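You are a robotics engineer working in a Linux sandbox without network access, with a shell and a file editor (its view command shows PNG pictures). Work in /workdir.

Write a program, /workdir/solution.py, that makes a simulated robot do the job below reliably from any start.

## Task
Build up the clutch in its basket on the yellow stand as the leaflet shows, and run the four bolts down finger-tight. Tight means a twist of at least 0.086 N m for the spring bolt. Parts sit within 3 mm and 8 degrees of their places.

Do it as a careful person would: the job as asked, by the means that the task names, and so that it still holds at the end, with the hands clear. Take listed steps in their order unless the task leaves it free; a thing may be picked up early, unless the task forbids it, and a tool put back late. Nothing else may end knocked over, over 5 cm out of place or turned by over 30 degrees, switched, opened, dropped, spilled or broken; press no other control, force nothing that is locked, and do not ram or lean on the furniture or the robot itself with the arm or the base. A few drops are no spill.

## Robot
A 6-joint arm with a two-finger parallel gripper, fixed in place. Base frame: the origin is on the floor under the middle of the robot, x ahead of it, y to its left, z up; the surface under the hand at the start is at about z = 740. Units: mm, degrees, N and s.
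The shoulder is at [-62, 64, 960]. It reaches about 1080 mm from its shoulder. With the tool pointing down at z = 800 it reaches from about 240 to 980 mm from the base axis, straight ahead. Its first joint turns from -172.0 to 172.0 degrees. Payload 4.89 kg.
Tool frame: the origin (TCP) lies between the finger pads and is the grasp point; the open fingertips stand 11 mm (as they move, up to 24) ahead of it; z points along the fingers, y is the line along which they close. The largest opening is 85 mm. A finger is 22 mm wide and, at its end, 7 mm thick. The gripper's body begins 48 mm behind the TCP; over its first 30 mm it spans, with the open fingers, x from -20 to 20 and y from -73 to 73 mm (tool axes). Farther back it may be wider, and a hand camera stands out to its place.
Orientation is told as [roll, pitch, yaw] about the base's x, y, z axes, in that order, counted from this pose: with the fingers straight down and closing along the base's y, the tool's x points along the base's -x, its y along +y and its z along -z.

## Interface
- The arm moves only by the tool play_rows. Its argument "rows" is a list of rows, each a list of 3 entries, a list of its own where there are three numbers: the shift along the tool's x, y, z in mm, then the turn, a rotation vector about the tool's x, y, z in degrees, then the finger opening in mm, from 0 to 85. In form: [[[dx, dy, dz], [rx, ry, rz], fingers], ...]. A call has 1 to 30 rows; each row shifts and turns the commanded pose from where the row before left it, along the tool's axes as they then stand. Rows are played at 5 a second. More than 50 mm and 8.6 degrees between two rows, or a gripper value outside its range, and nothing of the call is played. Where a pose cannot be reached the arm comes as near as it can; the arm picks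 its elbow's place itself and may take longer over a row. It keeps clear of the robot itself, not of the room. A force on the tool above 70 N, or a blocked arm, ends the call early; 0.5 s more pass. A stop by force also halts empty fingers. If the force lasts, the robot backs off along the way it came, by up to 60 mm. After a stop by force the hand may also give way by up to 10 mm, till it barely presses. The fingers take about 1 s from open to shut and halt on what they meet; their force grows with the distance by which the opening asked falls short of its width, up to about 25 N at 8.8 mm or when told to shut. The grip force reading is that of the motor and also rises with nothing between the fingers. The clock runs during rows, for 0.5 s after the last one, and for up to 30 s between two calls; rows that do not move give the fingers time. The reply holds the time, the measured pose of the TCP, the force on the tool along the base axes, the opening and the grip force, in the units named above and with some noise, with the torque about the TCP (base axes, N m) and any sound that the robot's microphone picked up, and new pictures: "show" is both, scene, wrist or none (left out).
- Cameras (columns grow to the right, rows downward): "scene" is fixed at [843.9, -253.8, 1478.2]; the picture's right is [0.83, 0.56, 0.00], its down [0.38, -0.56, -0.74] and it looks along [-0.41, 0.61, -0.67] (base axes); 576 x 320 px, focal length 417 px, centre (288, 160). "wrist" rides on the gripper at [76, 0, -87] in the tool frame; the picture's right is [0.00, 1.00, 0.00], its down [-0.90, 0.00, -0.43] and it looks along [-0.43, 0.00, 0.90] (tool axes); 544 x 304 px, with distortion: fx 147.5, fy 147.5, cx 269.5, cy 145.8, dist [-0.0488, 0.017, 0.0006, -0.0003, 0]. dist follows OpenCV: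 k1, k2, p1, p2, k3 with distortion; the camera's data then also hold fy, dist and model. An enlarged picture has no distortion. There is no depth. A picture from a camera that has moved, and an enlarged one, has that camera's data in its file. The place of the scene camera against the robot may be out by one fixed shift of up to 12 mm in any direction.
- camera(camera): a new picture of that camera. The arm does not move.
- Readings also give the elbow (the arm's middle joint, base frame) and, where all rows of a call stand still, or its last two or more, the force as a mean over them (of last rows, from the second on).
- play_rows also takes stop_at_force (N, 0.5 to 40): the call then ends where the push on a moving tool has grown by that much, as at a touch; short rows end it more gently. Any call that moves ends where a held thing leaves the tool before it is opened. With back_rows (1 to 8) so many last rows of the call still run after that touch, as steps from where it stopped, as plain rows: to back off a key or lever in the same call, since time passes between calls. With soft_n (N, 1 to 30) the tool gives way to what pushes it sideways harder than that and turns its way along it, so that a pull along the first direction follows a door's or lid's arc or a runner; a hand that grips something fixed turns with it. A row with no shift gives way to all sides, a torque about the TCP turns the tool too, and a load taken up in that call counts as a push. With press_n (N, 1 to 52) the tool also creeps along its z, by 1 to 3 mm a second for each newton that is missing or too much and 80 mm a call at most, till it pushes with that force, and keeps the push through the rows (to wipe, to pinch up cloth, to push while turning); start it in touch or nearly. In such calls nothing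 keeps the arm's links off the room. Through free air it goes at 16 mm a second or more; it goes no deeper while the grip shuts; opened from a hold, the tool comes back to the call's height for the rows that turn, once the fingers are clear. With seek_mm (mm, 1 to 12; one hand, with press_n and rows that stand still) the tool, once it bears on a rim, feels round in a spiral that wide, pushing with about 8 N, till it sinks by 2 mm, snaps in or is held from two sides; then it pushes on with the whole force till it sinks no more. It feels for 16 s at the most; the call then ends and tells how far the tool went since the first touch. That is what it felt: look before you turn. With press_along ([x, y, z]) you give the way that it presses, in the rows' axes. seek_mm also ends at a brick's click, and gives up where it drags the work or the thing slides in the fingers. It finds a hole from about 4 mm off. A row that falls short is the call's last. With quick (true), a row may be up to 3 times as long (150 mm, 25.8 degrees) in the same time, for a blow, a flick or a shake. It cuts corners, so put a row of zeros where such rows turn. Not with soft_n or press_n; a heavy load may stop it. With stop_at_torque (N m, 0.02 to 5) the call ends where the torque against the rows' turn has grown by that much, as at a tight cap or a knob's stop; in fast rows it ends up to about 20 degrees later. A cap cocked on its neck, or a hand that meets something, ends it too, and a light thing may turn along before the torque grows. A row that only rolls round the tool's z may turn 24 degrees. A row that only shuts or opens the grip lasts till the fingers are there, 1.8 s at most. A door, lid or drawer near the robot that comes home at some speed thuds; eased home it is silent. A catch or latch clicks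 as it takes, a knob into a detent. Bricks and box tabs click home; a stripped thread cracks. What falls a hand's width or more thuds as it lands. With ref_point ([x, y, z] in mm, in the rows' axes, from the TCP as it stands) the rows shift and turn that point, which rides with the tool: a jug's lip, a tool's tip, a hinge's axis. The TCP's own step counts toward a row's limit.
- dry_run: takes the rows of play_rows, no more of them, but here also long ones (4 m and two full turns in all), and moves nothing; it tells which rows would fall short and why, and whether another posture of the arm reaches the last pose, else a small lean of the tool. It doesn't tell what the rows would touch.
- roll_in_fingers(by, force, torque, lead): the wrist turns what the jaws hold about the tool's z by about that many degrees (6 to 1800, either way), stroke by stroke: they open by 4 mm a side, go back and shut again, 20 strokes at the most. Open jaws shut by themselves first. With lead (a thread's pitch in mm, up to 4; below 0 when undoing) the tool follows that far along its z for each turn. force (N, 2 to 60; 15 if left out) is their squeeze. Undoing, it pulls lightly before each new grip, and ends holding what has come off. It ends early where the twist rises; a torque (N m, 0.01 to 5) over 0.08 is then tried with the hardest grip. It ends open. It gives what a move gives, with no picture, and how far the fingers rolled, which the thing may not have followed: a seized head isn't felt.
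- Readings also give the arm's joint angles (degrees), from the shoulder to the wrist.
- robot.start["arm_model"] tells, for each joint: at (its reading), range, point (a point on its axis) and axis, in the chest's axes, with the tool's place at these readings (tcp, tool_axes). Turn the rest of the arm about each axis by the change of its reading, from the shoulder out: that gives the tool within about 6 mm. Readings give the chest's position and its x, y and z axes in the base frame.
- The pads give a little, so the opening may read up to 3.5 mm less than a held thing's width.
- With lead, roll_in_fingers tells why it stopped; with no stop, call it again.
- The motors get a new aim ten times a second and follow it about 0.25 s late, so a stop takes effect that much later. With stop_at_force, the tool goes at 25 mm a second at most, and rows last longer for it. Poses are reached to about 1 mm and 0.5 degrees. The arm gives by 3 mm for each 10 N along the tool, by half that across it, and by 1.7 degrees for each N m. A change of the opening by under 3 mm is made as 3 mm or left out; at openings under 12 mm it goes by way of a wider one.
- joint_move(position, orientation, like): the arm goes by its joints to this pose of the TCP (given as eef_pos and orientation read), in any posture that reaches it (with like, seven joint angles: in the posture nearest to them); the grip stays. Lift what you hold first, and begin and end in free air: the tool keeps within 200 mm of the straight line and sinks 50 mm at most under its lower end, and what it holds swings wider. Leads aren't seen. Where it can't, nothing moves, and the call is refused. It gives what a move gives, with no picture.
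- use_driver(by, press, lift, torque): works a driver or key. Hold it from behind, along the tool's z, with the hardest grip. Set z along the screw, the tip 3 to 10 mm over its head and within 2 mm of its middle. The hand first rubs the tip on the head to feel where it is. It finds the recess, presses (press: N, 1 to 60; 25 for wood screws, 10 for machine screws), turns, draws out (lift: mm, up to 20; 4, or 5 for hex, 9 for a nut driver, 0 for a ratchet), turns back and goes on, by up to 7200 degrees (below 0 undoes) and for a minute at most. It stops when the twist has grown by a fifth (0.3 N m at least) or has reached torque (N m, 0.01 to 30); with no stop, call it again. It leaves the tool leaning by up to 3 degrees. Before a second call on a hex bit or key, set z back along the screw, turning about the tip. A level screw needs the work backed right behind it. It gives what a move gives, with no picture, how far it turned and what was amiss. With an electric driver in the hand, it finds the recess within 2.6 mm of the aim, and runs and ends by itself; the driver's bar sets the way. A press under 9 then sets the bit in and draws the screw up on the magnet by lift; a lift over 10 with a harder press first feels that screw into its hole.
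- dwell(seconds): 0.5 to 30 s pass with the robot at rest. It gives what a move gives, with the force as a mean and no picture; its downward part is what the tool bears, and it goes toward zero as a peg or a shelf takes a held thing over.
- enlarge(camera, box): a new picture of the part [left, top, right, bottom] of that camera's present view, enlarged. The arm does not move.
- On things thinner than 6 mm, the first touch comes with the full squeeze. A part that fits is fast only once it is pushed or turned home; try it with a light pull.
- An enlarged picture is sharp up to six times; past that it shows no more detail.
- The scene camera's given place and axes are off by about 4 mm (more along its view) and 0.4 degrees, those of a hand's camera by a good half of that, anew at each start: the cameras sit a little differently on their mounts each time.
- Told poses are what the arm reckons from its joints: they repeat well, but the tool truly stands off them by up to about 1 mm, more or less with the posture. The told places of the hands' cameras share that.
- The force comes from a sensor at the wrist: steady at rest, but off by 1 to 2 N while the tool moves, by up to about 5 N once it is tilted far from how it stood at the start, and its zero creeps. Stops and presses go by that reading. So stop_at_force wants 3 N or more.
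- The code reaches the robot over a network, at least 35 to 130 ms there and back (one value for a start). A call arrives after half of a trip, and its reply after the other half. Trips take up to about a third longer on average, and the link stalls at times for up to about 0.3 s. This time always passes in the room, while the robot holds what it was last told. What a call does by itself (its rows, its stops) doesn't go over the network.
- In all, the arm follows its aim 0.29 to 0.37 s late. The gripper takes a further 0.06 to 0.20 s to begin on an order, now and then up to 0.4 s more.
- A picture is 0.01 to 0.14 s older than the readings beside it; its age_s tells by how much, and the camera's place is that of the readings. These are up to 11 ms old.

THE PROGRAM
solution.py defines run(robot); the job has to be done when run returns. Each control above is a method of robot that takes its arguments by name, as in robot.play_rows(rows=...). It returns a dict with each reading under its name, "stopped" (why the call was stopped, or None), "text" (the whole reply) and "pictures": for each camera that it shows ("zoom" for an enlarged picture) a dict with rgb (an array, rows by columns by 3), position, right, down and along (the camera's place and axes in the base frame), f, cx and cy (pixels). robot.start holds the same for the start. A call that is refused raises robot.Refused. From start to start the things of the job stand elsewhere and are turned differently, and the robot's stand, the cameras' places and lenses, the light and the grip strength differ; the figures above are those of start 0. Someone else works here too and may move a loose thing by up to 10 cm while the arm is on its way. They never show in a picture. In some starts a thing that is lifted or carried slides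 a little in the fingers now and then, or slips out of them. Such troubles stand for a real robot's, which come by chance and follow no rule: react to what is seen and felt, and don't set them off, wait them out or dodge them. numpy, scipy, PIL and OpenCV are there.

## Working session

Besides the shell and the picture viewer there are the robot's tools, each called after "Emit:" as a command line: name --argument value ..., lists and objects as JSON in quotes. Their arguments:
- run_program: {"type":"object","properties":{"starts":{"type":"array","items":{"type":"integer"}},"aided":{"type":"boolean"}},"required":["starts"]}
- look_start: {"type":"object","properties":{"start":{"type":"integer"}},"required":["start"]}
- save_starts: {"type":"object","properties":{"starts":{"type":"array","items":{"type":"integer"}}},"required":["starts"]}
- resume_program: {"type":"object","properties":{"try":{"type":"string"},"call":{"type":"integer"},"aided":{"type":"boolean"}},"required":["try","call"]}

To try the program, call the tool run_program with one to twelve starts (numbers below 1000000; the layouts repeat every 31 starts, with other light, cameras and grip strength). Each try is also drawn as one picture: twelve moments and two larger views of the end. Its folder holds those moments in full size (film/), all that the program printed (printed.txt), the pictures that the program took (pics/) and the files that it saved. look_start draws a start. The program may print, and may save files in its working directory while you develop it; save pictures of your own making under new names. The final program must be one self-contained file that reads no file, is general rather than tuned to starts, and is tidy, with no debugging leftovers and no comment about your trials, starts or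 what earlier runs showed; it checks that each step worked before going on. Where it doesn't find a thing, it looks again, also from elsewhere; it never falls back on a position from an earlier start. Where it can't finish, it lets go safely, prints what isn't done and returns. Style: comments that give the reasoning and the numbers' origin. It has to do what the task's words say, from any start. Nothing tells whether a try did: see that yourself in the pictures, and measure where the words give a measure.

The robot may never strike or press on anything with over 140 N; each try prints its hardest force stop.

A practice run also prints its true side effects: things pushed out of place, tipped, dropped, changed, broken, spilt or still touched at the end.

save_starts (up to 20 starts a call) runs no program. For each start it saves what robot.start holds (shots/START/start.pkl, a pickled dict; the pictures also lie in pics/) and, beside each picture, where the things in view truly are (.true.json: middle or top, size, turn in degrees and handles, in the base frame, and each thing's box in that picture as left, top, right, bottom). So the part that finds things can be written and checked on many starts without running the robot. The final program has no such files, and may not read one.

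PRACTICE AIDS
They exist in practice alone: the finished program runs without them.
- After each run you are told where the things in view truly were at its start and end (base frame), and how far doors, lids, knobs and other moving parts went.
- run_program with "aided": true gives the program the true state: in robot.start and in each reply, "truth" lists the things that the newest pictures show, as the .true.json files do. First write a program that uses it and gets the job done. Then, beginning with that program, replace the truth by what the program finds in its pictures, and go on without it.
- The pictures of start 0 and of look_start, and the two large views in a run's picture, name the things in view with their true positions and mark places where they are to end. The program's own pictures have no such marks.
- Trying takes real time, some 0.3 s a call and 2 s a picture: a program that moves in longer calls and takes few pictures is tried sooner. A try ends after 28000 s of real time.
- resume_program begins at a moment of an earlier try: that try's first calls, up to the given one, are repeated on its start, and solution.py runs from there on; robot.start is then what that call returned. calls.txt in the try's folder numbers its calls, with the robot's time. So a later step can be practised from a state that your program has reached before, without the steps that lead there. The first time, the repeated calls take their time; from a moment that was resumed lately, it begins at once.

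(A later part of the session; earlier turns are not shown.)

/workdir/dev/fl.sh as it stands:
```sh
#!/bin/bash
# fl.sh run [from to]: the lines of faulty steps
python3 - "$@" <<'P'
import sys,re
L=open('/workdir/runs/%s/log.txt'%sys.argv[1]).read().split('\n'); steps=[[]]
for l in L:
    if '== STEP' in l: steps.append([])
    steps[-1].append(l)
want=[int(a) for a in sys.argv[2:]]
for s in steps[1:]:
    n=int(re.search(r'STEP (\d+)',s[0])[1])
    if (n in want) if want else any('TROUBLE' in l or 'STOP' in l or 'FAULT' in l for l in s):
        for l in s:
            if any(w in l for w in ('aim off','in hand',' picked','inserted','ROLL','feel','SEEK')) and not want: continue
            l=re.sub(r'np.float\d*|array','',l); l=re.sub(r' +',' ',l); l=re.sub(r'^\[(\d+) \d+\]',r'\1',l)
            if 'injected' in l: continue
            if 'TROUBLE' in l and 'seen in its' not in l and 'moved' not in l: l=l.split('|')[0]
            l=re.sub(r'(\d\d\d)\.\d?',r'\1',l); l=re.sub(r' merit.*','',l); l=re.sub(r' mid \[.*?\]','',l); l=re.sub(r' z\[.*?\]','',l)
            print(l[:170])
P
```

```bash
cd /workdir; ls; ls runs | tail -8; dev/fl.sh 028_start15 11 12 13 14 | cut -c1-220 | head -150
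```

```text
dev
pics
runs
shots
solution.py
src
start0
024_start49
025_start17
026_start18
027_start2
028_start11
028_start12
028_start15
028_start8
472 == STEP 11 fit a spring cpu 233
478 locate spring [615 389] -> [612 385 748] y-4.4 t0.3 1.00 TRUE [613, 384, 761] y-32.0 t0
478 grip yaw 0 lean -0 w17.6 seat True
486 picked w17.6
487 STOPPED stopped in row 9: the held thing left the tool; the commande [485, 411, 856] of 18 since pick 2.5
487 TROUBLE the part slipped out of the fingers 
496 searched clutch spring (([453, 314, 820]), 0.55) TRUE [533, 403, 761] y-42.0 t0
502 locate spring [453 314] -> [471 320 822 ] y0.6 t16.8 0.14 TRUE [493, 294, 761] y57.0 t0
502 TROUBLE no spring is where one was seen 
508 FOLLOWED stand [379 412 739] y2.4 t0.0
514 searched clutch spring (([473, 314, 838]), 0.45) TRUE [533, 403, 761] y-42.0 t0
520 locate spring [473 314] -> [482 307 867] y86.7 t169 0.07 TRUE [493, 294, 761] y57.0 t0
520 TROUBLE no spring is where one was seen 
528 searched clutch spring (([441, 322, 838]), 0.35) TRUE [533, 403, 761] y-42.0 t0
534 locate spring [441 322] -> [453 337 843 ] y0.7 t12.0 0.08 TRUE [493, 294, 761] y57.0 t0
534 TROUBLE no spring is where one was seen 
542 searched clutch spring None TRUE [533, 403, 761] y-42.0 t0
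554 survey spri(492,293 0.93) spri(555,284 0.91) spri(502,249 0.90) spri(533,403 0.78) bolt(608,313 0.87) bolt(747,239 0.78) bolt(429,258 0.67) bolt(834,308 0.54) lift(78
560 locate spring [493 294] -> [492 295 748] y-1.0 t0.2 1.00 TRUE [493, 294, 761] y57.0 t0
560 grip yaw 45 lean -0 w17.6 seat True
566 picked w17.6
568 in hand moved [0.39 0.01 0.39] [ 0.1 -0.8 -1.9] share 1.00 at [396 432 849] TRUE [397, 431, 850] y60.0 t0
568 aim off [ 0.05 0.05 -0. ] share 0.75
572 feel True went 28.7 of 32.7 [-0.8 -0.1 0.7]
572 inserted left 0.0
578 confirmed spring [397 432 793] y138 t0.2 1.00 off [ 0.6 -0.2 1.1] TRUE [397, 431, 805] y58.0 t0
578 == STEP 12 fit a spring cpu 242
584 locate spring [555 284] -> [555 284 748] y-3.3 t0.4 0.96 TRUE [556, 283, 761] y-49.0 t0
584 grip yaw 90 lean -0 w17.6 seat True
592 picked w16.4
592 FAULT stand [16. -1. 0.] 3.0
593 FAULT way spring 7 of 23 [513 320 830]
604 searched clutch spring (([395, 432, 790]), 0.68) TRUE [397, 431, 805] y58.0 t0
610 locate spring [395 432] -> [397 432 792] y-2.5 t0.1 0.64 TRUE [397, 431, 805] y58.0 t0
610 grip yaw 0 lean -0 w17.6 seat True
618 picked w17.6
620 in hand moved [-0.12 -0.13 0.34] [ 0.4 -0.6 -4.9] share 1.00 at [373 428 849] TRUE [373, 428, 850] y19.0 t0
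624 FOLLOWED stand [379 412 739] y2.4 t0.0
626 in hand moved [0.02 0.05 0.05] [-0. -0. -0.3] share 1.00 at [357 430 850] TRUE [358, 429, 851] y11.0 t1
626 aim off [ 0.24 0.22 -0. ] share 0.69
630 feel True went 29.5 of 33.6 [ 0.1 -0.4 1.1]
630 inserted left 0.1
636 confirmed spring [359 431 793] y-131 t0.1 1.00 off [-0.2 0.9 0.6] TRUE [359, 430, 805] y10.0 t0
636 == STEP 13 fit a spring cpu 249
648 survey spri(526,317 0.97) spri(531,404 0.88) bolt(604,315 0.99) bolt(744,237 0.67) bolt(424,256 0.66) bolt(836,304 0.54) lift(785,445 0.79) leaflet
654 locate spring [527 317] -> [542 320 756] y-1.0 t88.5 0.89 TRUE [530, 317, 757] y-80.0 t90
654 grip yaw 10 lean 30 w17.6 seat False
661 picked w16.4
664 feel True went 4.6 of 9.0 [-3. -0.3 0.4]
666 set down [544 477 759] lean -59
672 locate spring [544 478] -> [544 477 748] y0.0 t0.3 1.00 TRUE [545, 476, 761] y-90.0 t180
672 grip yaw 30 lean -0 w17.6 seat True
680 picked w18.1
682 in hand moved [0.41 0.38 0.09] [-0.4 0.2 -1.7] share 0.97 at [361 395 851] TRUE [362, 394, 852] y-80.0 t179
682 aim off [ 0.1 0.14 -0. ] share 0.73
686 feel True went 31.1 of 34.6 [ 0.2 -1.1 0.8]
686 inserted left -0.5
692 confirmed spring [362 393 793] y-42.0 t0.4 1.00 off [ 0.8 -0.2 0.7] TRUE [363, 392, 805] y-83.0 t180
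692 == STEP 14 fit a spring cpu 255
698 locate spring [532 405] -> [532 403 749] y-4.1 t0.4 1.00 TRUE [533, 403, 761] y-42.0 t0
698 grip yaw 0 lean -0 w17.6 seat True
705 picked w16.4
706 FAULT way spring 9 of 12 [405 396 877]
717 searched clutch spring (([470, 340, 748]), 1.0) TRUE [363, 392, 805] y-83.0 t180
723 locate spring [470 340] -> [466 331 748] y-2.5 t90.1 0.94 TRUE [470, 342, 748] y164 t90
723 grip yaw -15 lean -0 w24.2 seat False
729 picked w23.9
732 feel True went 4.1 of 9.0 [-0.9 -0.6 -0.2]
734 set down [181 374 757] lean -0
746 survey spri(183,373 0.95) bolt(603,312 0.91) bolt(746,240 0.69) bolt(426,258 0.66) bolt(831,309 0.49) lift(785,445 0.78) leaflet
752 locate spring [183 373] -> [176 385 757] y-2.7 t91.4 1.00 TRUE [183, 373, 757] y-151 t90
752 grip yaw -240 lean 30 w17.6 seat False
760 picked w16.8
763 feel True went 4.0 of 9.0 [-1.6 -0.9 0.3]
765 set down [181 373 760 ] lean -61
771 locate spring [182 373] -> [180 373 748] y5.3 t0.4 1.00 TRUE [181, 373, 761] y105 t0
771 grip yaw 45 lean -0 w17.6 seat True
778 picked w17.6
780 in hand moved [ 0.92 -0.19 0.39] [ 0.9 -0.4 0.1] share 1.00 at [396 396 850] TRUE [396, 395, 851] y18.0 t0
780 aim off [0.37 0.36 0. ] share 0.73
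784 feel True went 29.9 of 33.5 [-1. 0. -0.1]
784 inserted left -0.4
790 confirmed spring [397 396 794 ] y50.0 t0.3 1.00 off [-0.7 0.6 1.2] TRUE [398, 395, 805] y18.0 t0
```

```bash
cd /workdir; grep -h -c "" runs/028_*/log.txt; grep -n "EXCEPTION\|FOLLOWED\|STOP\|PUSHED" runs/028_*/log.txt | cut -c1-220 | head -60; wc -l src/*.py
```

```text
322
303
325
363
runs/028_start11/log.txt:29:[113 250]  FOLLOWED stand [414.2 465.6 740. ] y6.1 t0.0
runs/028_start11/log.txt:72:[251 548] STOPPED stopped in row 4: the held thing left the tool; the commande [548.8, 454.4, 815.7] of 5 since pick 1.5
runs/028_start11/log.txt:80:[287 639] STOPPED stopped in row 10: the held thing left the tool; the command [432.0, 493.9, 849.6] of 16 since pick 2.6
runs/028_start11/log.txt:82:[294 648]  FOLLOWED stand [413.7 465.7 740. ] y6.2 t0.0
runs/028_start11/log.txt:164:[574 1226]  FOLLOWED stand [414.3 465.3 740. ] y6.1 t0.0
runs/028_start11/log.txt:174:[620 1287]  FOLLOWED stand [414.3 465.3 740. ] y6.1 t0.0
runs/028_start11/log.txt:264:[938 2221]  FOLLOWED stand [414.1 465.5 740. ] y6.1 t0.0
runs/028_start12/log.txt:23:[98 189]  FOLLOWED stand [ 56.4 600.9 740.2] y57.6 t0.0
runs/028_start12/log.txt:74:[279 595]  FOLLOWED stand [ 56.5 601.  740.2] y57.6 t0.0
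runs/028_start12/log.txt:135:[506 1039]  FOLLOWED stand [ 56.2 601.2 740.2] y57.6 t0.0
runs/028_start12/log.txt:206:[731 1662]  FOLLOWED stand [ 56.2 601.2 740.2] y57.6 t0.0
runs/028_start12/log.txt:248:[894 2155]  FOLLOWED stand [ 56.2 601.1 740.2] y57.6 t0.0
runs/028_start12/log.txt:271:[984 2482]  FOLLOWED stand [ 56.2 601.1 740.2] y57.6 t0.0
runs/028_start15/log.txt:26:[104 202] STOPPED stopped in row 8: the held thing left the tool; the commande [290.8, 364.0, 848.6] of 17 since pick 2.5
runs/028_start15/log.txt:35:[145 303]  FOLLOWED stand [378.8 412.6 739.8] y2.4 t0.0
runs/028_start15/log.txt:95:[358 785]  FOLLOWED stand [379.2 412.8 739.8] y2.4 t0.0
runs/028_start15/log.txt:131:[487 1065] STOPPED stopped in row 9: the held thing left the tool; the commande [485.9, 411.3, 856.7] of 18 since pick 2.5
runs/028_start15/log.txt:136:[508 1092]  FOLLOWED stand [379.2 412.8 739.8] y2.4 t0.0
runs/028_start15/log.txt:165:[624 1282]  FOLLOWED stand [379.1 412.7 739.8] y2.4 t0.0
runs/028_start15/log.txt:272:[1003 2331]  FOLLOWED stand [379.  412.6 739.8] y2.4 t0.0
runs/028_start8/log.txt:29:[110 267]  FOLLOWED stand [ 44.6 631.8 739.7] y46.3 t0.0
runs/028_start8/log.txt:63:[227 524] STOPPED stopped in row 12: the held thing left the tool; the command [-21.1, 623.8, 847.2] of 19 since pick 3.1
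runs/028_start8/log.txt:88:[318 778]  FOLLOWED stand [ 44.7 631.7 739.7] y46.3 t0.0
runs/028_start8/log.txt:156:[545 1287]  FOLLOWED stand [ 44.8 631.9 739.7] y46.3 t0.0
runs/028_start8/log.txt:202:[703 1587]  FOLLOWED stand [ 44.8 631.9 739.7] y46.3 t0.0
runs/028_start8/log.txt:252:[872 2211]  FOLLOWED stand [ 44.8 631.7 739.7] y46.3 t0.0
runs/028_start8/log.txt:282:[990 2596]  FOLLOWED stand [ 44.8 631.7 739.7] y46.3 t0.0
runs/028_start8/log.txt:290:[1042 2695]  PUSHED 67 from [114. 605. 790.] to [-29. 635. 790.] ended [-30. 637. 880.]
runs/028_start8/log.txt:291:[1049 2726]  PUSHED 67 from [-24. 658. 790.] to [119. 628. 790.] ended [119. 631. 880.]
runs/028_start8/log.txt:292:[1056 2757]  PUSHED 67 from [123. 602. 783.] to [-39. 636. 783.] ended [-39. 639. 879.]
runs/028_start8/log.txt:293:[1063 2789]  PUSHED 67 from [-34. 662. 783.] to [129. 628. 783.] ended [129. 632. 880.]
runs/028_start8/log.txt:298:[1094 2843]  FOLLOWED stand [ 44.8 631.7 739.7] y46.3 t0.0
runs/028_start8/log.txt:309:[1164 2947]  FOLLOWED stand [ 44.8 631.7 739.7] y46.3 t0.0
runs/028_start8/log.txt:314:[1196 3019]  PUSHED 67 from [114. 605. 790.] to [-29. 635. 790.] ended [-30. 641. 879.]
runs/028_start8/log.txt:315:[1202 3044]  PUSHED 67 from [-24. 658. 790.] to [119. 628. 790.] ended [ 48. 563. 880.]
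runs/028_start8/log.txt:316:[1208 3072]  PUSHED 67 from [123. 602. 783.] to [-39. 636. 783.] ended [-39. 638. 879.]
runs/028_start8/log.txt:317:[1215 3103]  PUSHED 67 from [-34. 662. 783.] to [129. 628. 783.] ended [129. 630. 880.]
runs/028_start8/log.txt:324:[1253 3160]  FOLLOWED stand [ 44.8 631.7 739.7] y46.3 t0.0
runs/028_start8/log.txt:337:[1311 3242]  FOLLOWED stand [ 44.8 631.7 739.7] y46.3 t0.0
runs/028_start8/log.txt:338:[1317 3272]  PUSHED 67 from [114. 605. 790.] to [-29. 635. 790.] ended [-29. 638. 880.]
runs/028_start8/log.txt:339:[1324 3303]  PUSHED 67 from [-24. 658. 790.] to [119. 628. 790.] ended [120. 632. 881.]
runs/028_start8/log.txt:340:[1331 3335]  PUSHED 67 from [123. 602. 783.] to [-39. 636. 783.] ended [-38. 641. 880.]
runs/028_start8/log.txt:341:[1338 3366]  PUSHED 67 from [-34. 662. 783.] to [129. 628. 783.] ended [130. 634. 880.]
   591 src/a_core.py
   447 src/b_parts.py
   471 src/c_bench.py
   520 src/d_job.py
  2029 total
```

```bash
cd /workdir; cat src/d_job.py
```

```text
# ---------------------------------------------------------------- taking up and putting down

LEANS = (-62.0, 42.0)      # farther over, the gripper's body or the camera comes down on the bench
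ROOM = 3.0                 # more room than this round the fingers is no gain
HOVER = 24.0               # from this high the camera sees past a held part to what lies under it


def turns(T, step):
    return [T @ level((0, 0, 0), yaw) for yaw in range(0, 360, step)]


def alike(T, poses, distance):
    """How many of the poses lie within that distance and 35 degrees of T."""
    return sum(np.linalg.norm((T - other)[:3, 3]) < distance
               and np.linalg.norm(spin_of(T[:3, :3].T @ other[:3, :3])) < 35 for other in poses)


def lowest_finger(R, width):
    """The height of the fingers' lowest corner over the TCP, with the tool's axes at R."""
    boxes = hand_boxes(width)
    return np.minimum(boxes[:, 0] * R[2], boxes[:, 1] * R[2]).sum(1).min()


def ways_to_rest(grip):
    """[(rank, lean)]: the hand's leans at which a held small part can be set down in one of its
    rests. The last way leaves it as it lay."""
    kind, ways = grip.kind, []
    upright = np.degrees(np.arctan2(-grip.H[0, 2], -grip.H[2, 2]))
    for (rank, rest), side in product(enumerate(() if grip.rough else kind.rests), (-1, 1)):
        wanted = wrap(upright + side * rest)
        lean = float(np.clip(wanted, *LEANS))
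        if abs(lean - wanted) < 3.5:
            R = pointing(0, lean)
            if lowest_finger(R, grip.width) > (carry(grip.H, kind.body) @ R[2]).min() + 0.8:
                ways.append((rank, lean))
    return ways + [(len(kind.rests), np.degrees(np.arctan2(-grip.tool[2, 0], -grip.tool[2, 2])))]


class Hand:
    def __init__(self, bench):
        self.bench, self.arm, self.eyes = bench, bench.arm, bench.eyes
        self.held = None       # the Grip in use
        self.missed = []       # tool poses that got no hold
        self.rested = []       # tool poses at which the part in turn has been set down
        self.homes = {}        # for each kind of large part, where one was last taken up lying flat

    def inspect(self, sighting):
        kind, bench = sighting.kind, self.bench
        views = bench.close_views(sighting.spot, kind.window)
        T, share = kind.locate(views, sighting.spot, bench.ground)
        if share < kind.sure:
            bench.doubted.append(sighting)
            if kind.radius < 20 and sighting.score > 0.6 and apart(sighting.spot, bench.stand[:3, 3]) < 70:
                self.nudge(sighting.spot, sighting.spot[2] + 10)      # it is there, but half hidden
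            raise Trouble("no %s is where one was seen" % kind.name)
        if isinstance(kind, Disc) and tilt_of(T) < 2.5:
            T = level(T[:3, 3], yaw_of(T))
        return T, views

    def choose_grip(self, kind, T, views):
        """The best hold with room for the hand. One that needs a change of grip counts much less."""
        bench, middle, options = self.bench, carry(T, kind.middle), []
        points = np.vstack([bench.neighbours(kind, T, views), bench.obstacles(
            middle, lambda s: isinstance(s.kind, Turned) and apart(s.spot, middle) < kind.window - 12)])
        for grip in kind.grips(T) + kind.rough_grips(T):
            merit = grip.merit - 0.3 * self.twist(grip.tool) - 3 * alike(grip.tool, self.missed, 6)
            if not grip.for_seat:
                merit -= 4 + 5 * min(ways_to_rest(grip))[0]
            options.append((merit, grip))
        top, chosen = -np.inf, None
        for merit, grip in sorted(options, key=lambda option: -option[0]):
            if merit + ROOM <= top:
                break
            if self.arm.reaches(shifted(grip.tool, 32 * Z)):
                room = bench.clearance(grip.tool, (grip.width, grip.opening), points)
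                if room > 0 and merit + min(room, ROOM) > top:
                    top, chosen = merit + min(room, ROOM), grip
        if chosen is None:
            bench.doubted.append(Sighting(kind, middle, 0.0))
            if kind.radius < 20:
                self.nudge(middle, carry(T, kind.body)[:, 2].max())
            raise Trouble("there is no room to grip the %s" % kind.name)
        return chosen

    def twist(self, tool):
        """How far the wrist is turned from the middle of its range, in quarter turns."""
        return abs(wrap(bearing(tool[:3, 1]) - 90 - self.arm.azimuth(tool[:3, 3]))) / 90

    def pick(self, grip):
        """A last look from just above shows whether the part is still there, and takes out
        the error that the arm has in this posture."""
        arm, kind, stand = self.arm, grip.kind, self.bench.stand[:3, 3]
        up = grip.part[:3, 2] if isinstance(kind, Disc) and not grip.rough else Z
        self.missed.append(grip.tool)
        arm.opening = max(grip.opening, 40.0)
        self.bench.travel(shifted(grip.tool, 32 * up))
        middle = carry(grip.part, kind.middle)
        view = self.bench.look(middle, kind.radius + 14)
        T, share = best([kind.refit([view], grip.part @ level((0, 0, 0), roll), [2, 2, 0.1, 0.3, 0.3, 0.5])
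                         for roll in kind.rolls])
        if share < 0.4:
            raise Trouble("the %s has moved" % kind.name)
        tool = shifted(grip.tool, carry(T, kind.middle) - middle)
        arm.opening = grip.opening
        arm.move_exactly(shifted(tool, 24 * up))
        touched = arm.feel(((tool[:3, 3] - arm.p) @ up - grip.beyond) * up, gently=2 * grip.beyond)
        left = (arm.p - tool[:3, 3]) @ up
        if touched and left > 1.5:
            raise Trouble("the fingers met something on their way to the %s" % kind.name)
        grip.H = shifted(grip.H, -left * up @ tool[:3, :3])
        arm.fingers(grip.shut)
        if arm.empty or not (3 if grip.rough else grip.width - 3.5) < arm.width < grip.width + 3.5:
            arm.fingers(grip.opening)
            raise Trouble("the fingers did not close on the %s" % kind.name)
        self.missed.pop()
        self.held, grip.width, self.bench.astray = grip, arm.width, False
        if kind not in self.homes or tilt_of(grip.part) < 1 and not grip.beyond and apart(middle, stand) > 140:
            self.homes[kind] = grip.part
        arm.rise(24, step=6)

    def in_hand(self, view):
        """Takes the held part's pose from a picture, since it shifts as the fingers shut and may slide."""
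        grip, arm = self.held, self.arm
        if arm.empty or abs(arm.width - grip.width) > 3.5:
            raise Trouble("the %s has slipped" % grip.kind.name)
        pads, fits = pose((tip_reach(grip.width) - 4) * Z), []
        for swings in ((0,), (-7, 7, -14, 14, -22, 22)):
            for turn, shift, roll in product(swings, (0, -1.5, 1.5, -3, 3, -5, 5), grip.kind.rolls):
                slid = pads @ pose(shift * X, spin(turn * Y)) @ inverse(pads) @ grip.H @ level((0, 0, 0), roll)
                T, share = grip.kind.snap([view], arm.T @ slid, [1.5, 1.5, 0.7, 1.5, 1.5, 8])
                fits.append((T, share - 0.01 * abs(shift) - 0.012 * abs(turn)))
            T, share = best(fits)
            if share > 0.6:
                break
        if share < 0.45:
            raise Trouble("the %s has slid in the fingers" % grip.kind.name)
        before, grip.H = grip.H, inverse(arm.T) @ T
        if angle_between(before[:3, 2], grip.H[:3, 2]) > 6:
            raise Trouble("the %s has swung in the fingers" % grip.kind.name)

    def let_go(self, by=7.0):
        """Opens just enough and rises straight up."""
        arm, self.held = self.arm, None
        arm.fingers(arm.width + by)
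        arm.rise(28)

    def resting_place(self):
        """The tool pose that sets the held small part down, with room to take it up again."""
        grip, bench, options = self.held, self.bench, []
        kind = grip.kind
        rank, lean = min(ways_to_rest(grip), key=lambda way: (way[0], abs(way[1])))
        for spot in bench.free_spots(self.bench.stand[:3, 3]):
            points = bench.obstacles(spot)
            for yaw in range(0, 360, 30):
                T = pose(R=pointing(yaw, lean)) @ grip.H
                T = shifted(T, spot - [*carry(T, kind.middle)[:2], carry(T, kind.body)[:, 2].min()])
                tool = T @ inverse(grip.H)
                # It is taken up again by its top, and may have rolled some way by then.
                R = pointing(bearing(T[:3, 2]), -55) if tilt_of(T) > 20 else pointing(self.arm.azimuth(spot))
                again = pose(spot + 12 * Z - 30 * R[:, 2], R)
                ways = [again, again @ pose(-20 * Z), shifted(again, 35 * Z),
                        shifted(tool, 2 * Z), shifted(tool, 35 * Z)]
                room = min(bench.clearance(way, [26.0], points) for way in ways)
                options.append((min(room, 8) - max(self.twist(tool), self.twist(again)) - apart(spot, self.arm.p) / 300
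                                - 4 * alike(tool, self.rested, 40), tool))
        merit, tool = max(options, key=lambda option: option[0], default=(-np.inf, None))
        if merit < -20:
            raise Trouble("there is no free spot for the %s" % kind.name)
        self.rested.append(tool)
        return tool

    def handiest(self, poses):
        """Of these poses for the held part, the one that best suits the wrist and keeps it off the leaflet."""
        def merit(T):
            tool = T @ inverse(self.held.H)
            return min(self.bench.clearance(tool, [self.held.opening], self.bench.leaflet), 10) - self.twist(tool)
        return max(poses, key=merit)

    def set_down(self):
        """Puts a small part on a free spot and a large one back where it belongs."""
        arm, grip = self.arm, self.held
        kind = grip.kind
        if isinstance(kind, Disc) and not grip.rough:
            hover = self.handiest(turns(shifted(self.homes[kind], HOVER * Z), 45)) @ inverse(grip.H)
        else:
            hover = shifted(self.resting_place(), HOVER * Z)
        self.bench.haul(hover, grip)
        if not arm.feel(-(HOVER - 3) * Z):
            arm.feel(-9 * Z, gently=9, force=3.0)
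        self.bench.loose.append(Sighting(kind, carry(arm.T @ grip.H, kind.middle), 2.0))
        self.let_go()

    def recover(self):
        """Gets the hand up and empty after a mishap."""
        arm, bench = self.arm, self.bench
        bench.outdated = True
        arm.play([], rest=3)
        if self.held and arm.empty:
            self.held, bench.astray = None, apart(arm.p, bench.stand[:3, 3]) < 190
        if not self.held and (arm.opening == 0 or not arm.empty):
            arm.fingers(max(14, arm.width + 7))
        arm.rise(max(0.0, CRUISE - arm.p[2]), step=12)
        if self.held:
            self.set_down()

    # ---- freeing a part that has fallen where it can't be gripped or seen

    def push(self, path):
        """Comes down with the fingers shut and strokes along path, as long as that takes little force."""
        arm = self.arm
        arm.opening = 0.0
        self.missed.append(path[0])
        self.bench.travel(shifted(path[0], 30 * Z))
        if not arm.feel(-30 * Z):
            arm.play(path, stop_at_force=8)
        arm.rise(CRUISE - arm.p[2], step=12)

    def nudge(self, spot, top):
        """Pushes a small part at spot, which reaches up to top, toward the side with the most room."""
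        bench, azimuth, options = self.bench, self.arm.azimuth(spot), []
        points = bench.obstacles(spot, lambda s: apart(s.spot, spot) < 12)
        around = cKDTree(points[points[:, 2] > spot[2] - 3, :2])
        for yaw, turn, depth, back in product(range(0, 360, 30), (0, 90), (3, 6, 10), (28, 21)):
            way, R = heading(yaw), pointing(azimuth + wrap(yaw + turn - azimuth, 180))
            path = [pose([*(spot + d * way)[:2], top - depth + tip_reach(0)], R) for d in np.linspace(-back, 14, 11)]
            ahead = around.query((spot + np.outer((10, 20, 30), way))[:, :2])[0].min()
            options.append((depth + min(ahead, 12) + back / 2 - 8 * alike(path[0], self.missed, 12), path))
        for _, path in sorted(options, key=lambda option: -option[0]):
            if all(bench.clearance(T, [0.0], points) > 0 for T in path[::2]):
                self.push(path)
                bench.doubted = []
                return

    def sweep(self):
        """Brass can't be told from the yellow stand, nor the pin from the dark gear. This wipes
        round the basket, over the gear and then over the stand's screws, to push off what lies there."""
        bench, centre = self.bench, self.bench.stand[:3, 3]
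        points, azimuth = bench.obstacles(centre, lambda s: True), self.arm.azimuth(centre)
        for (radius, z), side in product(((74, GEAR_TOP + 4), (84, STAND_TOP + 7)), (1, -1)):
            path = [pose(centre + side * radius * heading(yaw) + (z + tip_reach(0)) * Z, pointing(yaw))
                    for yaw in azimuth + np.arange(-100, 101, 3)]
            if all(bench.clearance(T, [0.0], points) > 0 for T in path[::3]):
                self.push(path)

    # ---- fitting

    def aim(self, goals, height, mark, window):
        """Brings the held part that high over one of the goals and returns the goal as a picture
        from there shows it. mark = (pose, edges) of what the part is to go on. Goals and mark
        are given in the stand's frame."""
        grip, bench = self.held, self.bench
        for _ in range(2):
            hover = self.handiest([shifted(bench.stand @ goal, height * Z) for goal in goals])
            goal = inverse(bench.stand) @ shifted(hover, -height * Z)
            bench.haul(hover @ inverse(grip.H), grip)
            view = self.eyes.look(carry(bench.stand @ goal, 0.7 * height * Z), window)
            self.in_hand(view)
            T, share = fit([view], mark[1], bench.stand @ mark[0], [1.5, 1.5, 0.01, 0.01, 0.01, 0.3], (3, 1.5, 0.6))
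            if share > 0.35:
                return T @ inverse(mark[0]) @ goal
            bench.follow_stand()
        raise Trouble("the %s's place can't be made out" % grip.kind.name)

    def insert(self, goals, entry, mark, window, slack=4.0, beyond=4.0, seek=0.0):
        """Lowers the held part to a goal, whose guide it meets entry mm higher up. Where it
        stops over slack mm short, it feels round for the guide, up to seek mm to the sides."""
        arm, grip = self.arm, self.held
        for _ in range(2):
            tool = self.aim(goals, entry + HOVER, mark, window) @ inverse(grip.H)
            arm.move_exactly(shifted(tool, (entry + 8) * Z))
            arm.feel((tool[2, 3] - beyond - arm.p[2]) * Z, gently=beyond + 3)
            if seek and arm.p[2] - tool[2, 3] > slack:
                arm.seek(seek)
            if arm.p[2] - tool[2, 3] <= slack and arm.width > grip.width - 3.5 and not arm.empty:
                return
            arm.rise(tool[2, 3] + entry + 8 - arm.p[2], step=5)
        raise Trouble("the %s does not go on" % grip.kind.name)

    def steer(self, T, seat):
        """Slides and turns a ring at T, which has caught on the basket's rim or the hub's ribs, into
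        line with its seat. The open fingertips press on its face, one of them on its high side."""
        arm = self.arm
        azimuth = arm.azimuth(T[:3, 3])
        yaw = azimuth + (wrap(bearing(T[:3, 2]) + 90 - azimuth, 180) if tilt_of(T) > 1 else 0)
        arm.opening = 83.0      # 1 mm outside the ribs
        self.bench.travel(pose(T[:3, 3] + (tip_reach(83) + 32) * Z, pointing(yaw)))
        arm.feel(-34 * Z, gently=10)
        # 1.5 mm deeper is a push of 5 N. The hand stays at that height, so as not to follow the ring in.
        turn, start = wrap(yaw_of(seat) - yaw_of(T), 45), arm.p - 1.5 * Z
        way = [(t, t * turn) for t in np.linspace(0, 1, 12)]
        way += [(1, turn + 3 * np.sin(i * np.pi / 6)) for i in range(13)]      # a wiggle, for the tabs to drop in
        arm.play([pose(start + t * (seat - T)[:3, 3] * [1, 1, 0], pointing(yaw + by)) for t, by in way],
                 stop_at_force=20)
        arm.rise(40, step=12)


# ---------------------------------------------------------------- the job
# Poses in the clutch are given in the stand's frame.

STAND_MARK = (np.eye(4), STAND_EDGES)
TRIES = 12      # for each step


class Job:
    def __init__(self, robot):
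        self.arm = Arm(robot)
        self.eyes = Eyes(self.arm)
        self.bench = Bench(self.arm, self.eyes)
        self.hand = Hand(self.bench)
        self.hub = self.plate = None      # their poses, once fitted
        self.steered = 0                  # how often the ring in turn has been found caught
        self.searches = 0                 # how often in a row the part in turn has been sought in vain
        self.bolt_in_post = False

    def steps(self):
        """In the leaflet's order."""
        steps = [("find the stand", self.bench.find_stand), ("find the parts", self.bench.survey),
                 ("fit the thrust washer", self.fit_washer), ("fit the hub", self.fit_hub)]
        height = FLOOR + WASHER.height + HUB.face
        for kind in (FRICTION, STEEL, FRICTION, STEEL, FRICTION):
            steps.append(("fit a " + kind.name, partial(self.fit_ring, kind, height)))
            height += kind.height
        steps += [("fit the pressure plate", partial(self.fit_plate, height)),
                  ("find the small parts", self.bench.survey)]
        steps += [("fit a spring", partial(self.fit_spring, post)) for post in range(4)]
        steps += [("fit a bolt and run it down", partial(self.fit_bolt, post)) for post in (0, 2, 1, 3)]
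        return steps + [("fit the lifter pin", self.fit_pin)]

    def at_post(self, post, z):
        """A pose on that post's axis, z over the hub's underside, with x along the posts' circle."""
        return self.hub @ level(POSTS[post] + z * Z, bearing(POSTS[post]) + 90)

    def find(self, kind):
        """The pose of a loose part of that kind, and views of it. Where the bench keeps
        failing to show one, the clutch is searched too, and then the stand is swept."""
        if self.searches % 5 == 4 and kind in (WASHER, BOLT, PIN):
            self.hand.sweep()
        self.bench.astray |= self.searches > 1
        self.searches += 1
        found = self.hand.inspect(self.bench.next_sighting(kind))
        self.searches = 0
        return found

    def fetch(self, kind, seat):
        """Takes up such a part so that it can be fitted; tells whether that is still needed, since one
        that has slipped may have fallen into place. A part that lies badly is first set down better
        on a free spot; a bolt that stands on its head needs that twice."""
        hand, seat = self.hand, self.bench.stand @ seat
        for _ in range(5):
            T, views = self.find(kind)
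            off = carry(T, kind.middle) - carry(seat, kind.middle)
            tilt = min(tilt_of(T), 180 - tilt_of(T)) if kind is SPRING else tilt_of(T)
            if np.hypot(*off[:2]) < 3 and abs(off[2]) < PLAY and tilt < 10:
                return False
            if isinstance(kind, Ring) and np.hypot(*off[:2]) < 8 and tilt < 15:
                self.steered += 1
                if self.steered % 3:      # every third time it is taken out and put in anew
                    hand.steer(T, seat)
                    return False
            hand.pick(hand.choose_grip(kind, T, views))
            if hand.held.for_seat:
                return True
            hand.set_down()
        raise Trouble("the %s does not come to lie well" % kind.name)

    def look_in(self, kind, seat):
        """Two views of a part's seat."""
        bench, views = self.bench, []
        point = carry(bench.stand @ seat, kind.height / 2 * Z)
        for turn in (-45, 45):
            yaw = self.arm.azimuth(point) + turn
            self.arm.opening = 85.0
            bench.travel(bench.camera_at(np.append(point[:2], EYE_LEVEL + 10) - 45 * heading(yaw), yaw))
            views.append(bench.look(point, kind.radius + 16))
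        return views

    def seen_on(self, kind, seat, views, deeper=0.0):
        """The part's pose, if the views show it on its seat or up to deeper mm under that."""
        stand = self.bench.stand
        T, share = best([kind.refit(views, stand @ seat @ level(z * Z, roll), [2, 2, 2, 1, 1, 6])
                         for z in np.arange(-deeper, 6.1, 3) for roll in kind.rolls])
        T = inverse(stand) @ T
        self.bench.astray = share < 0.5 or not -deeper - PLAY < T[2, 3] - seat[2, 3] < PLAY
        if self.bench.astray:
            raise Trouble("the %s is not seen in its place" % kind.name)
        return T

    def confirm(self, kind, seat, views=None):
        """Books the part as fitted if it is seen on its seat, and returns its pose."""
        T = self.seen_on(kind, seat, views or self.look_in(kind, seat))
        T, self.steered, self.hand.rested = level([*T[:2, 3], seat[2, 3]], yaw_of(T)), 0, []
        self.bench.fitted.append((kind, T))
        return T

    def fit_washer(self):
        seat = pose(FLOOR * Z)
        if self.fetch(WASHER, seat):
            # The fingertips reach the floor first, which leaves the washer up to 2 mm over it.
            # If it catches on the shaft's shoulder, it finds its own way down once it is free.
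            self.hand.insert(turns(shifted(seat, Z), 45), SHAFT_TOP - FLOOR, STAND_MARK, 100, slack=17)
            self.hand.let_go()
        self.confirm(WASHER, seat)

    def fit_hub(self):
        seat = pose((FLOOR + WASHER.height) * Z)
        if self.fetch(HUB, seat):
            self.hand.insert(turns(seat, 90), RIM - seat[2, 3], STAND_MARK, 100, seek=3)
            self.hand.let_go(9)
        self.hub = self.confirm(HUB, seat)

    def fit_ring(self, kind, height):
        """The fingers don't fit between hub and basket with a ring in them, so it is let go just over
        them, in line with the basket's slots (friction) or the hub's ribs (steel), and slides home."""
        hand = self.hand
        guide, top = (np.eye(4), self.hub[2, 3] + DRUM_TOP) if kind is FRICTION else (self.hub, RIM)
        seat = level([*guide[:2, 3], height], yaw_of(guide))
        if self.fetch(kind, seat):
            H = hand.held.H
            below = max(0.0, -inverse(H)[2, 3] - lowest_finger(H[:3, :3].T, hand.held.width))
            # Turned so that the inner finger comes between two posts.
            goal = seat @ level((top + 0.7 + below - height) * Z, -45 * round(bearing(H[1, :3]) / 45))
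            hand.insert(turns(goal, 90), 4, STAND_MARK, 100, slack=2.5, beyond=0.0)
            hand.let_go(6)
        self.confirm(kind, seat)

    def fit_plate(self, height):
        seat = level([*self.hub[:2, 3], height], yaw_of(self.hub))
        if self.fetch(PLATE, seat):
            self.hand.insert(turns(seat, 90), self.hub[2, 3] + POST_TOP - height, STAND_MARK, 100, seek=3)
            self.hand.let_go()
        views, stand = self.look_in(PLATE, seat), self.bench.stand
        self.plate = self.confirm(PLATE, seat, views)
        # The hub has some play on its shaft, and the posts may have shifted under the plate.
        posts, _ = fit(views, POST_EDGES, stand @ self.hub, [1, 1, 0.01, 0.01, 0.01, 2], (2, 1, 0.5))
        self.hub = inverse(stand) @ posts

    def post_mark(self, post):
        return self.at_post(post, POST_TOP), np.vstack([arc(3.15, 0, 24), arc(4.5, 0, 24)])

    def fit_spring(self, post):
        seat = self.at_post(post, 25)      # on the pressure plate
        if self.fetch(SPRING, seat):
            self.hand.insert(turns(seat, 180), POST_TOP - 25, self.post_mark(post), 32, slack=6, seek=3)
            self.hand.let_go()
        self.confirm(SPRING, seat)

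    def fit_bolt(self, post):
        """A bolt sinks 6 mm into its post, and six turns of its 1 mm thread bring it home."""
        loose, tight = (self.at_post(post, POST_TOP - depth) for depth in (6, 12))
        if not self.bolt_in_post and self.fetch(BOLT, loose):
            self.hand.insert(turns(loose, 180), 6, self.post_mark(post), 32, slack=3, seek=3)
            self.hand.let_go()
        self.bolt_in_post = False
        bolt = self.seen_on(BOLT, loose, self.look_in(BOLT, loose), deeper=6.0)
        self.bolt_in_post = True
        self.run_down(self.bench.stand @ level([*loose[:2, 3], min(bolt[2, 3], loose[2, 3])], yaw_of(bolt)))
        self.confirm(BOLT, tight)
        self.bolt_in_post = False

    def run_down(self, bolt):
        """Rolls the bolt by its head, with the fingertips 2 mm over its flange, to 1.5 times the twist asked
        for. The hand turns about the told TCP, so that is what goes on the bolt's axis."""
        arm = self.arm
        spot = carry(bolt, (18.5 + tip_reach(12)) * Z)
        azimuth = arm.azimuth(spot)
        tool = pose(spot, pointing(azimuth + wrap(yaw_of(bolt) - 90 - azimuth, 60))) @ arm.pads
        arm.opening = 22.0
        self.bench.travel(shifted(tool, 24 * Z))
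        arm.move_exactly(shifted(tool, 14 * Z))
        arm.feel(-14 * Z)
        tight = False
        for _ in range(5):      # a call ends after a minute, with two and a half turns done
            reply = arm.read(arm.robot.roll_in_fingers(by=1800, force=15, torque=0.13, lead=1.0))
            arm.aim, arm.opening = arm.T, arm.width
            tight = "rose to the torque" in (reply["stopped"] or "")
            if tight:
                break
        arm.rise(28)
        if not tight:
            raise Trouble("the bolt does not get tight")

    def fit_pin(self):
        seat = shifted(self.plate, 10 * Z)
        if self.fetch(PIN, seat):
            # The fingers pass between the bolts' heads but not their flanges, so the pin drops its last 8 mm.
            self.hand.insert(turns(shifted(seat, 8 * Z), 90), 4, (self.plate, BOSS_EDGES), 32,
                             slack=2.5, beyond=0.0, seek=3)
            self.hand.let_go(4)
        self.confirm(PIN, seat)

    def attempt(self, step):
        """Tries a step until it has worked; returns the last trouble if it never does."""
        trouble = None
        for tries in range(TRIES):
            try:
                if trouble:
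                    print("Trying again: %s." % trouble)
                    self.hand.recover()
                if tries % 3 == 2 and self.bench.boards:
                    self.bench.follow_stand()
                return step()
            except Exception as error:      # also a refused call, or a fit that had nothing to go by
                trouble = error
        return trouble

    def run(self):
        steps = self.steps()
        for i, (_, step) in enumerate(steps):
            trouble = self.attempt(step)
            if trouble:
                print("Stopped: %s. Not done: %s." % (trouble, ", ".join(name for name, _ in steps[i:])))
                self.attempt(self.hand.recover)
                break
        self.attempt(partial(self.arm.rise, 60, 25))


def run(robot):
    Job(robot).run()
```

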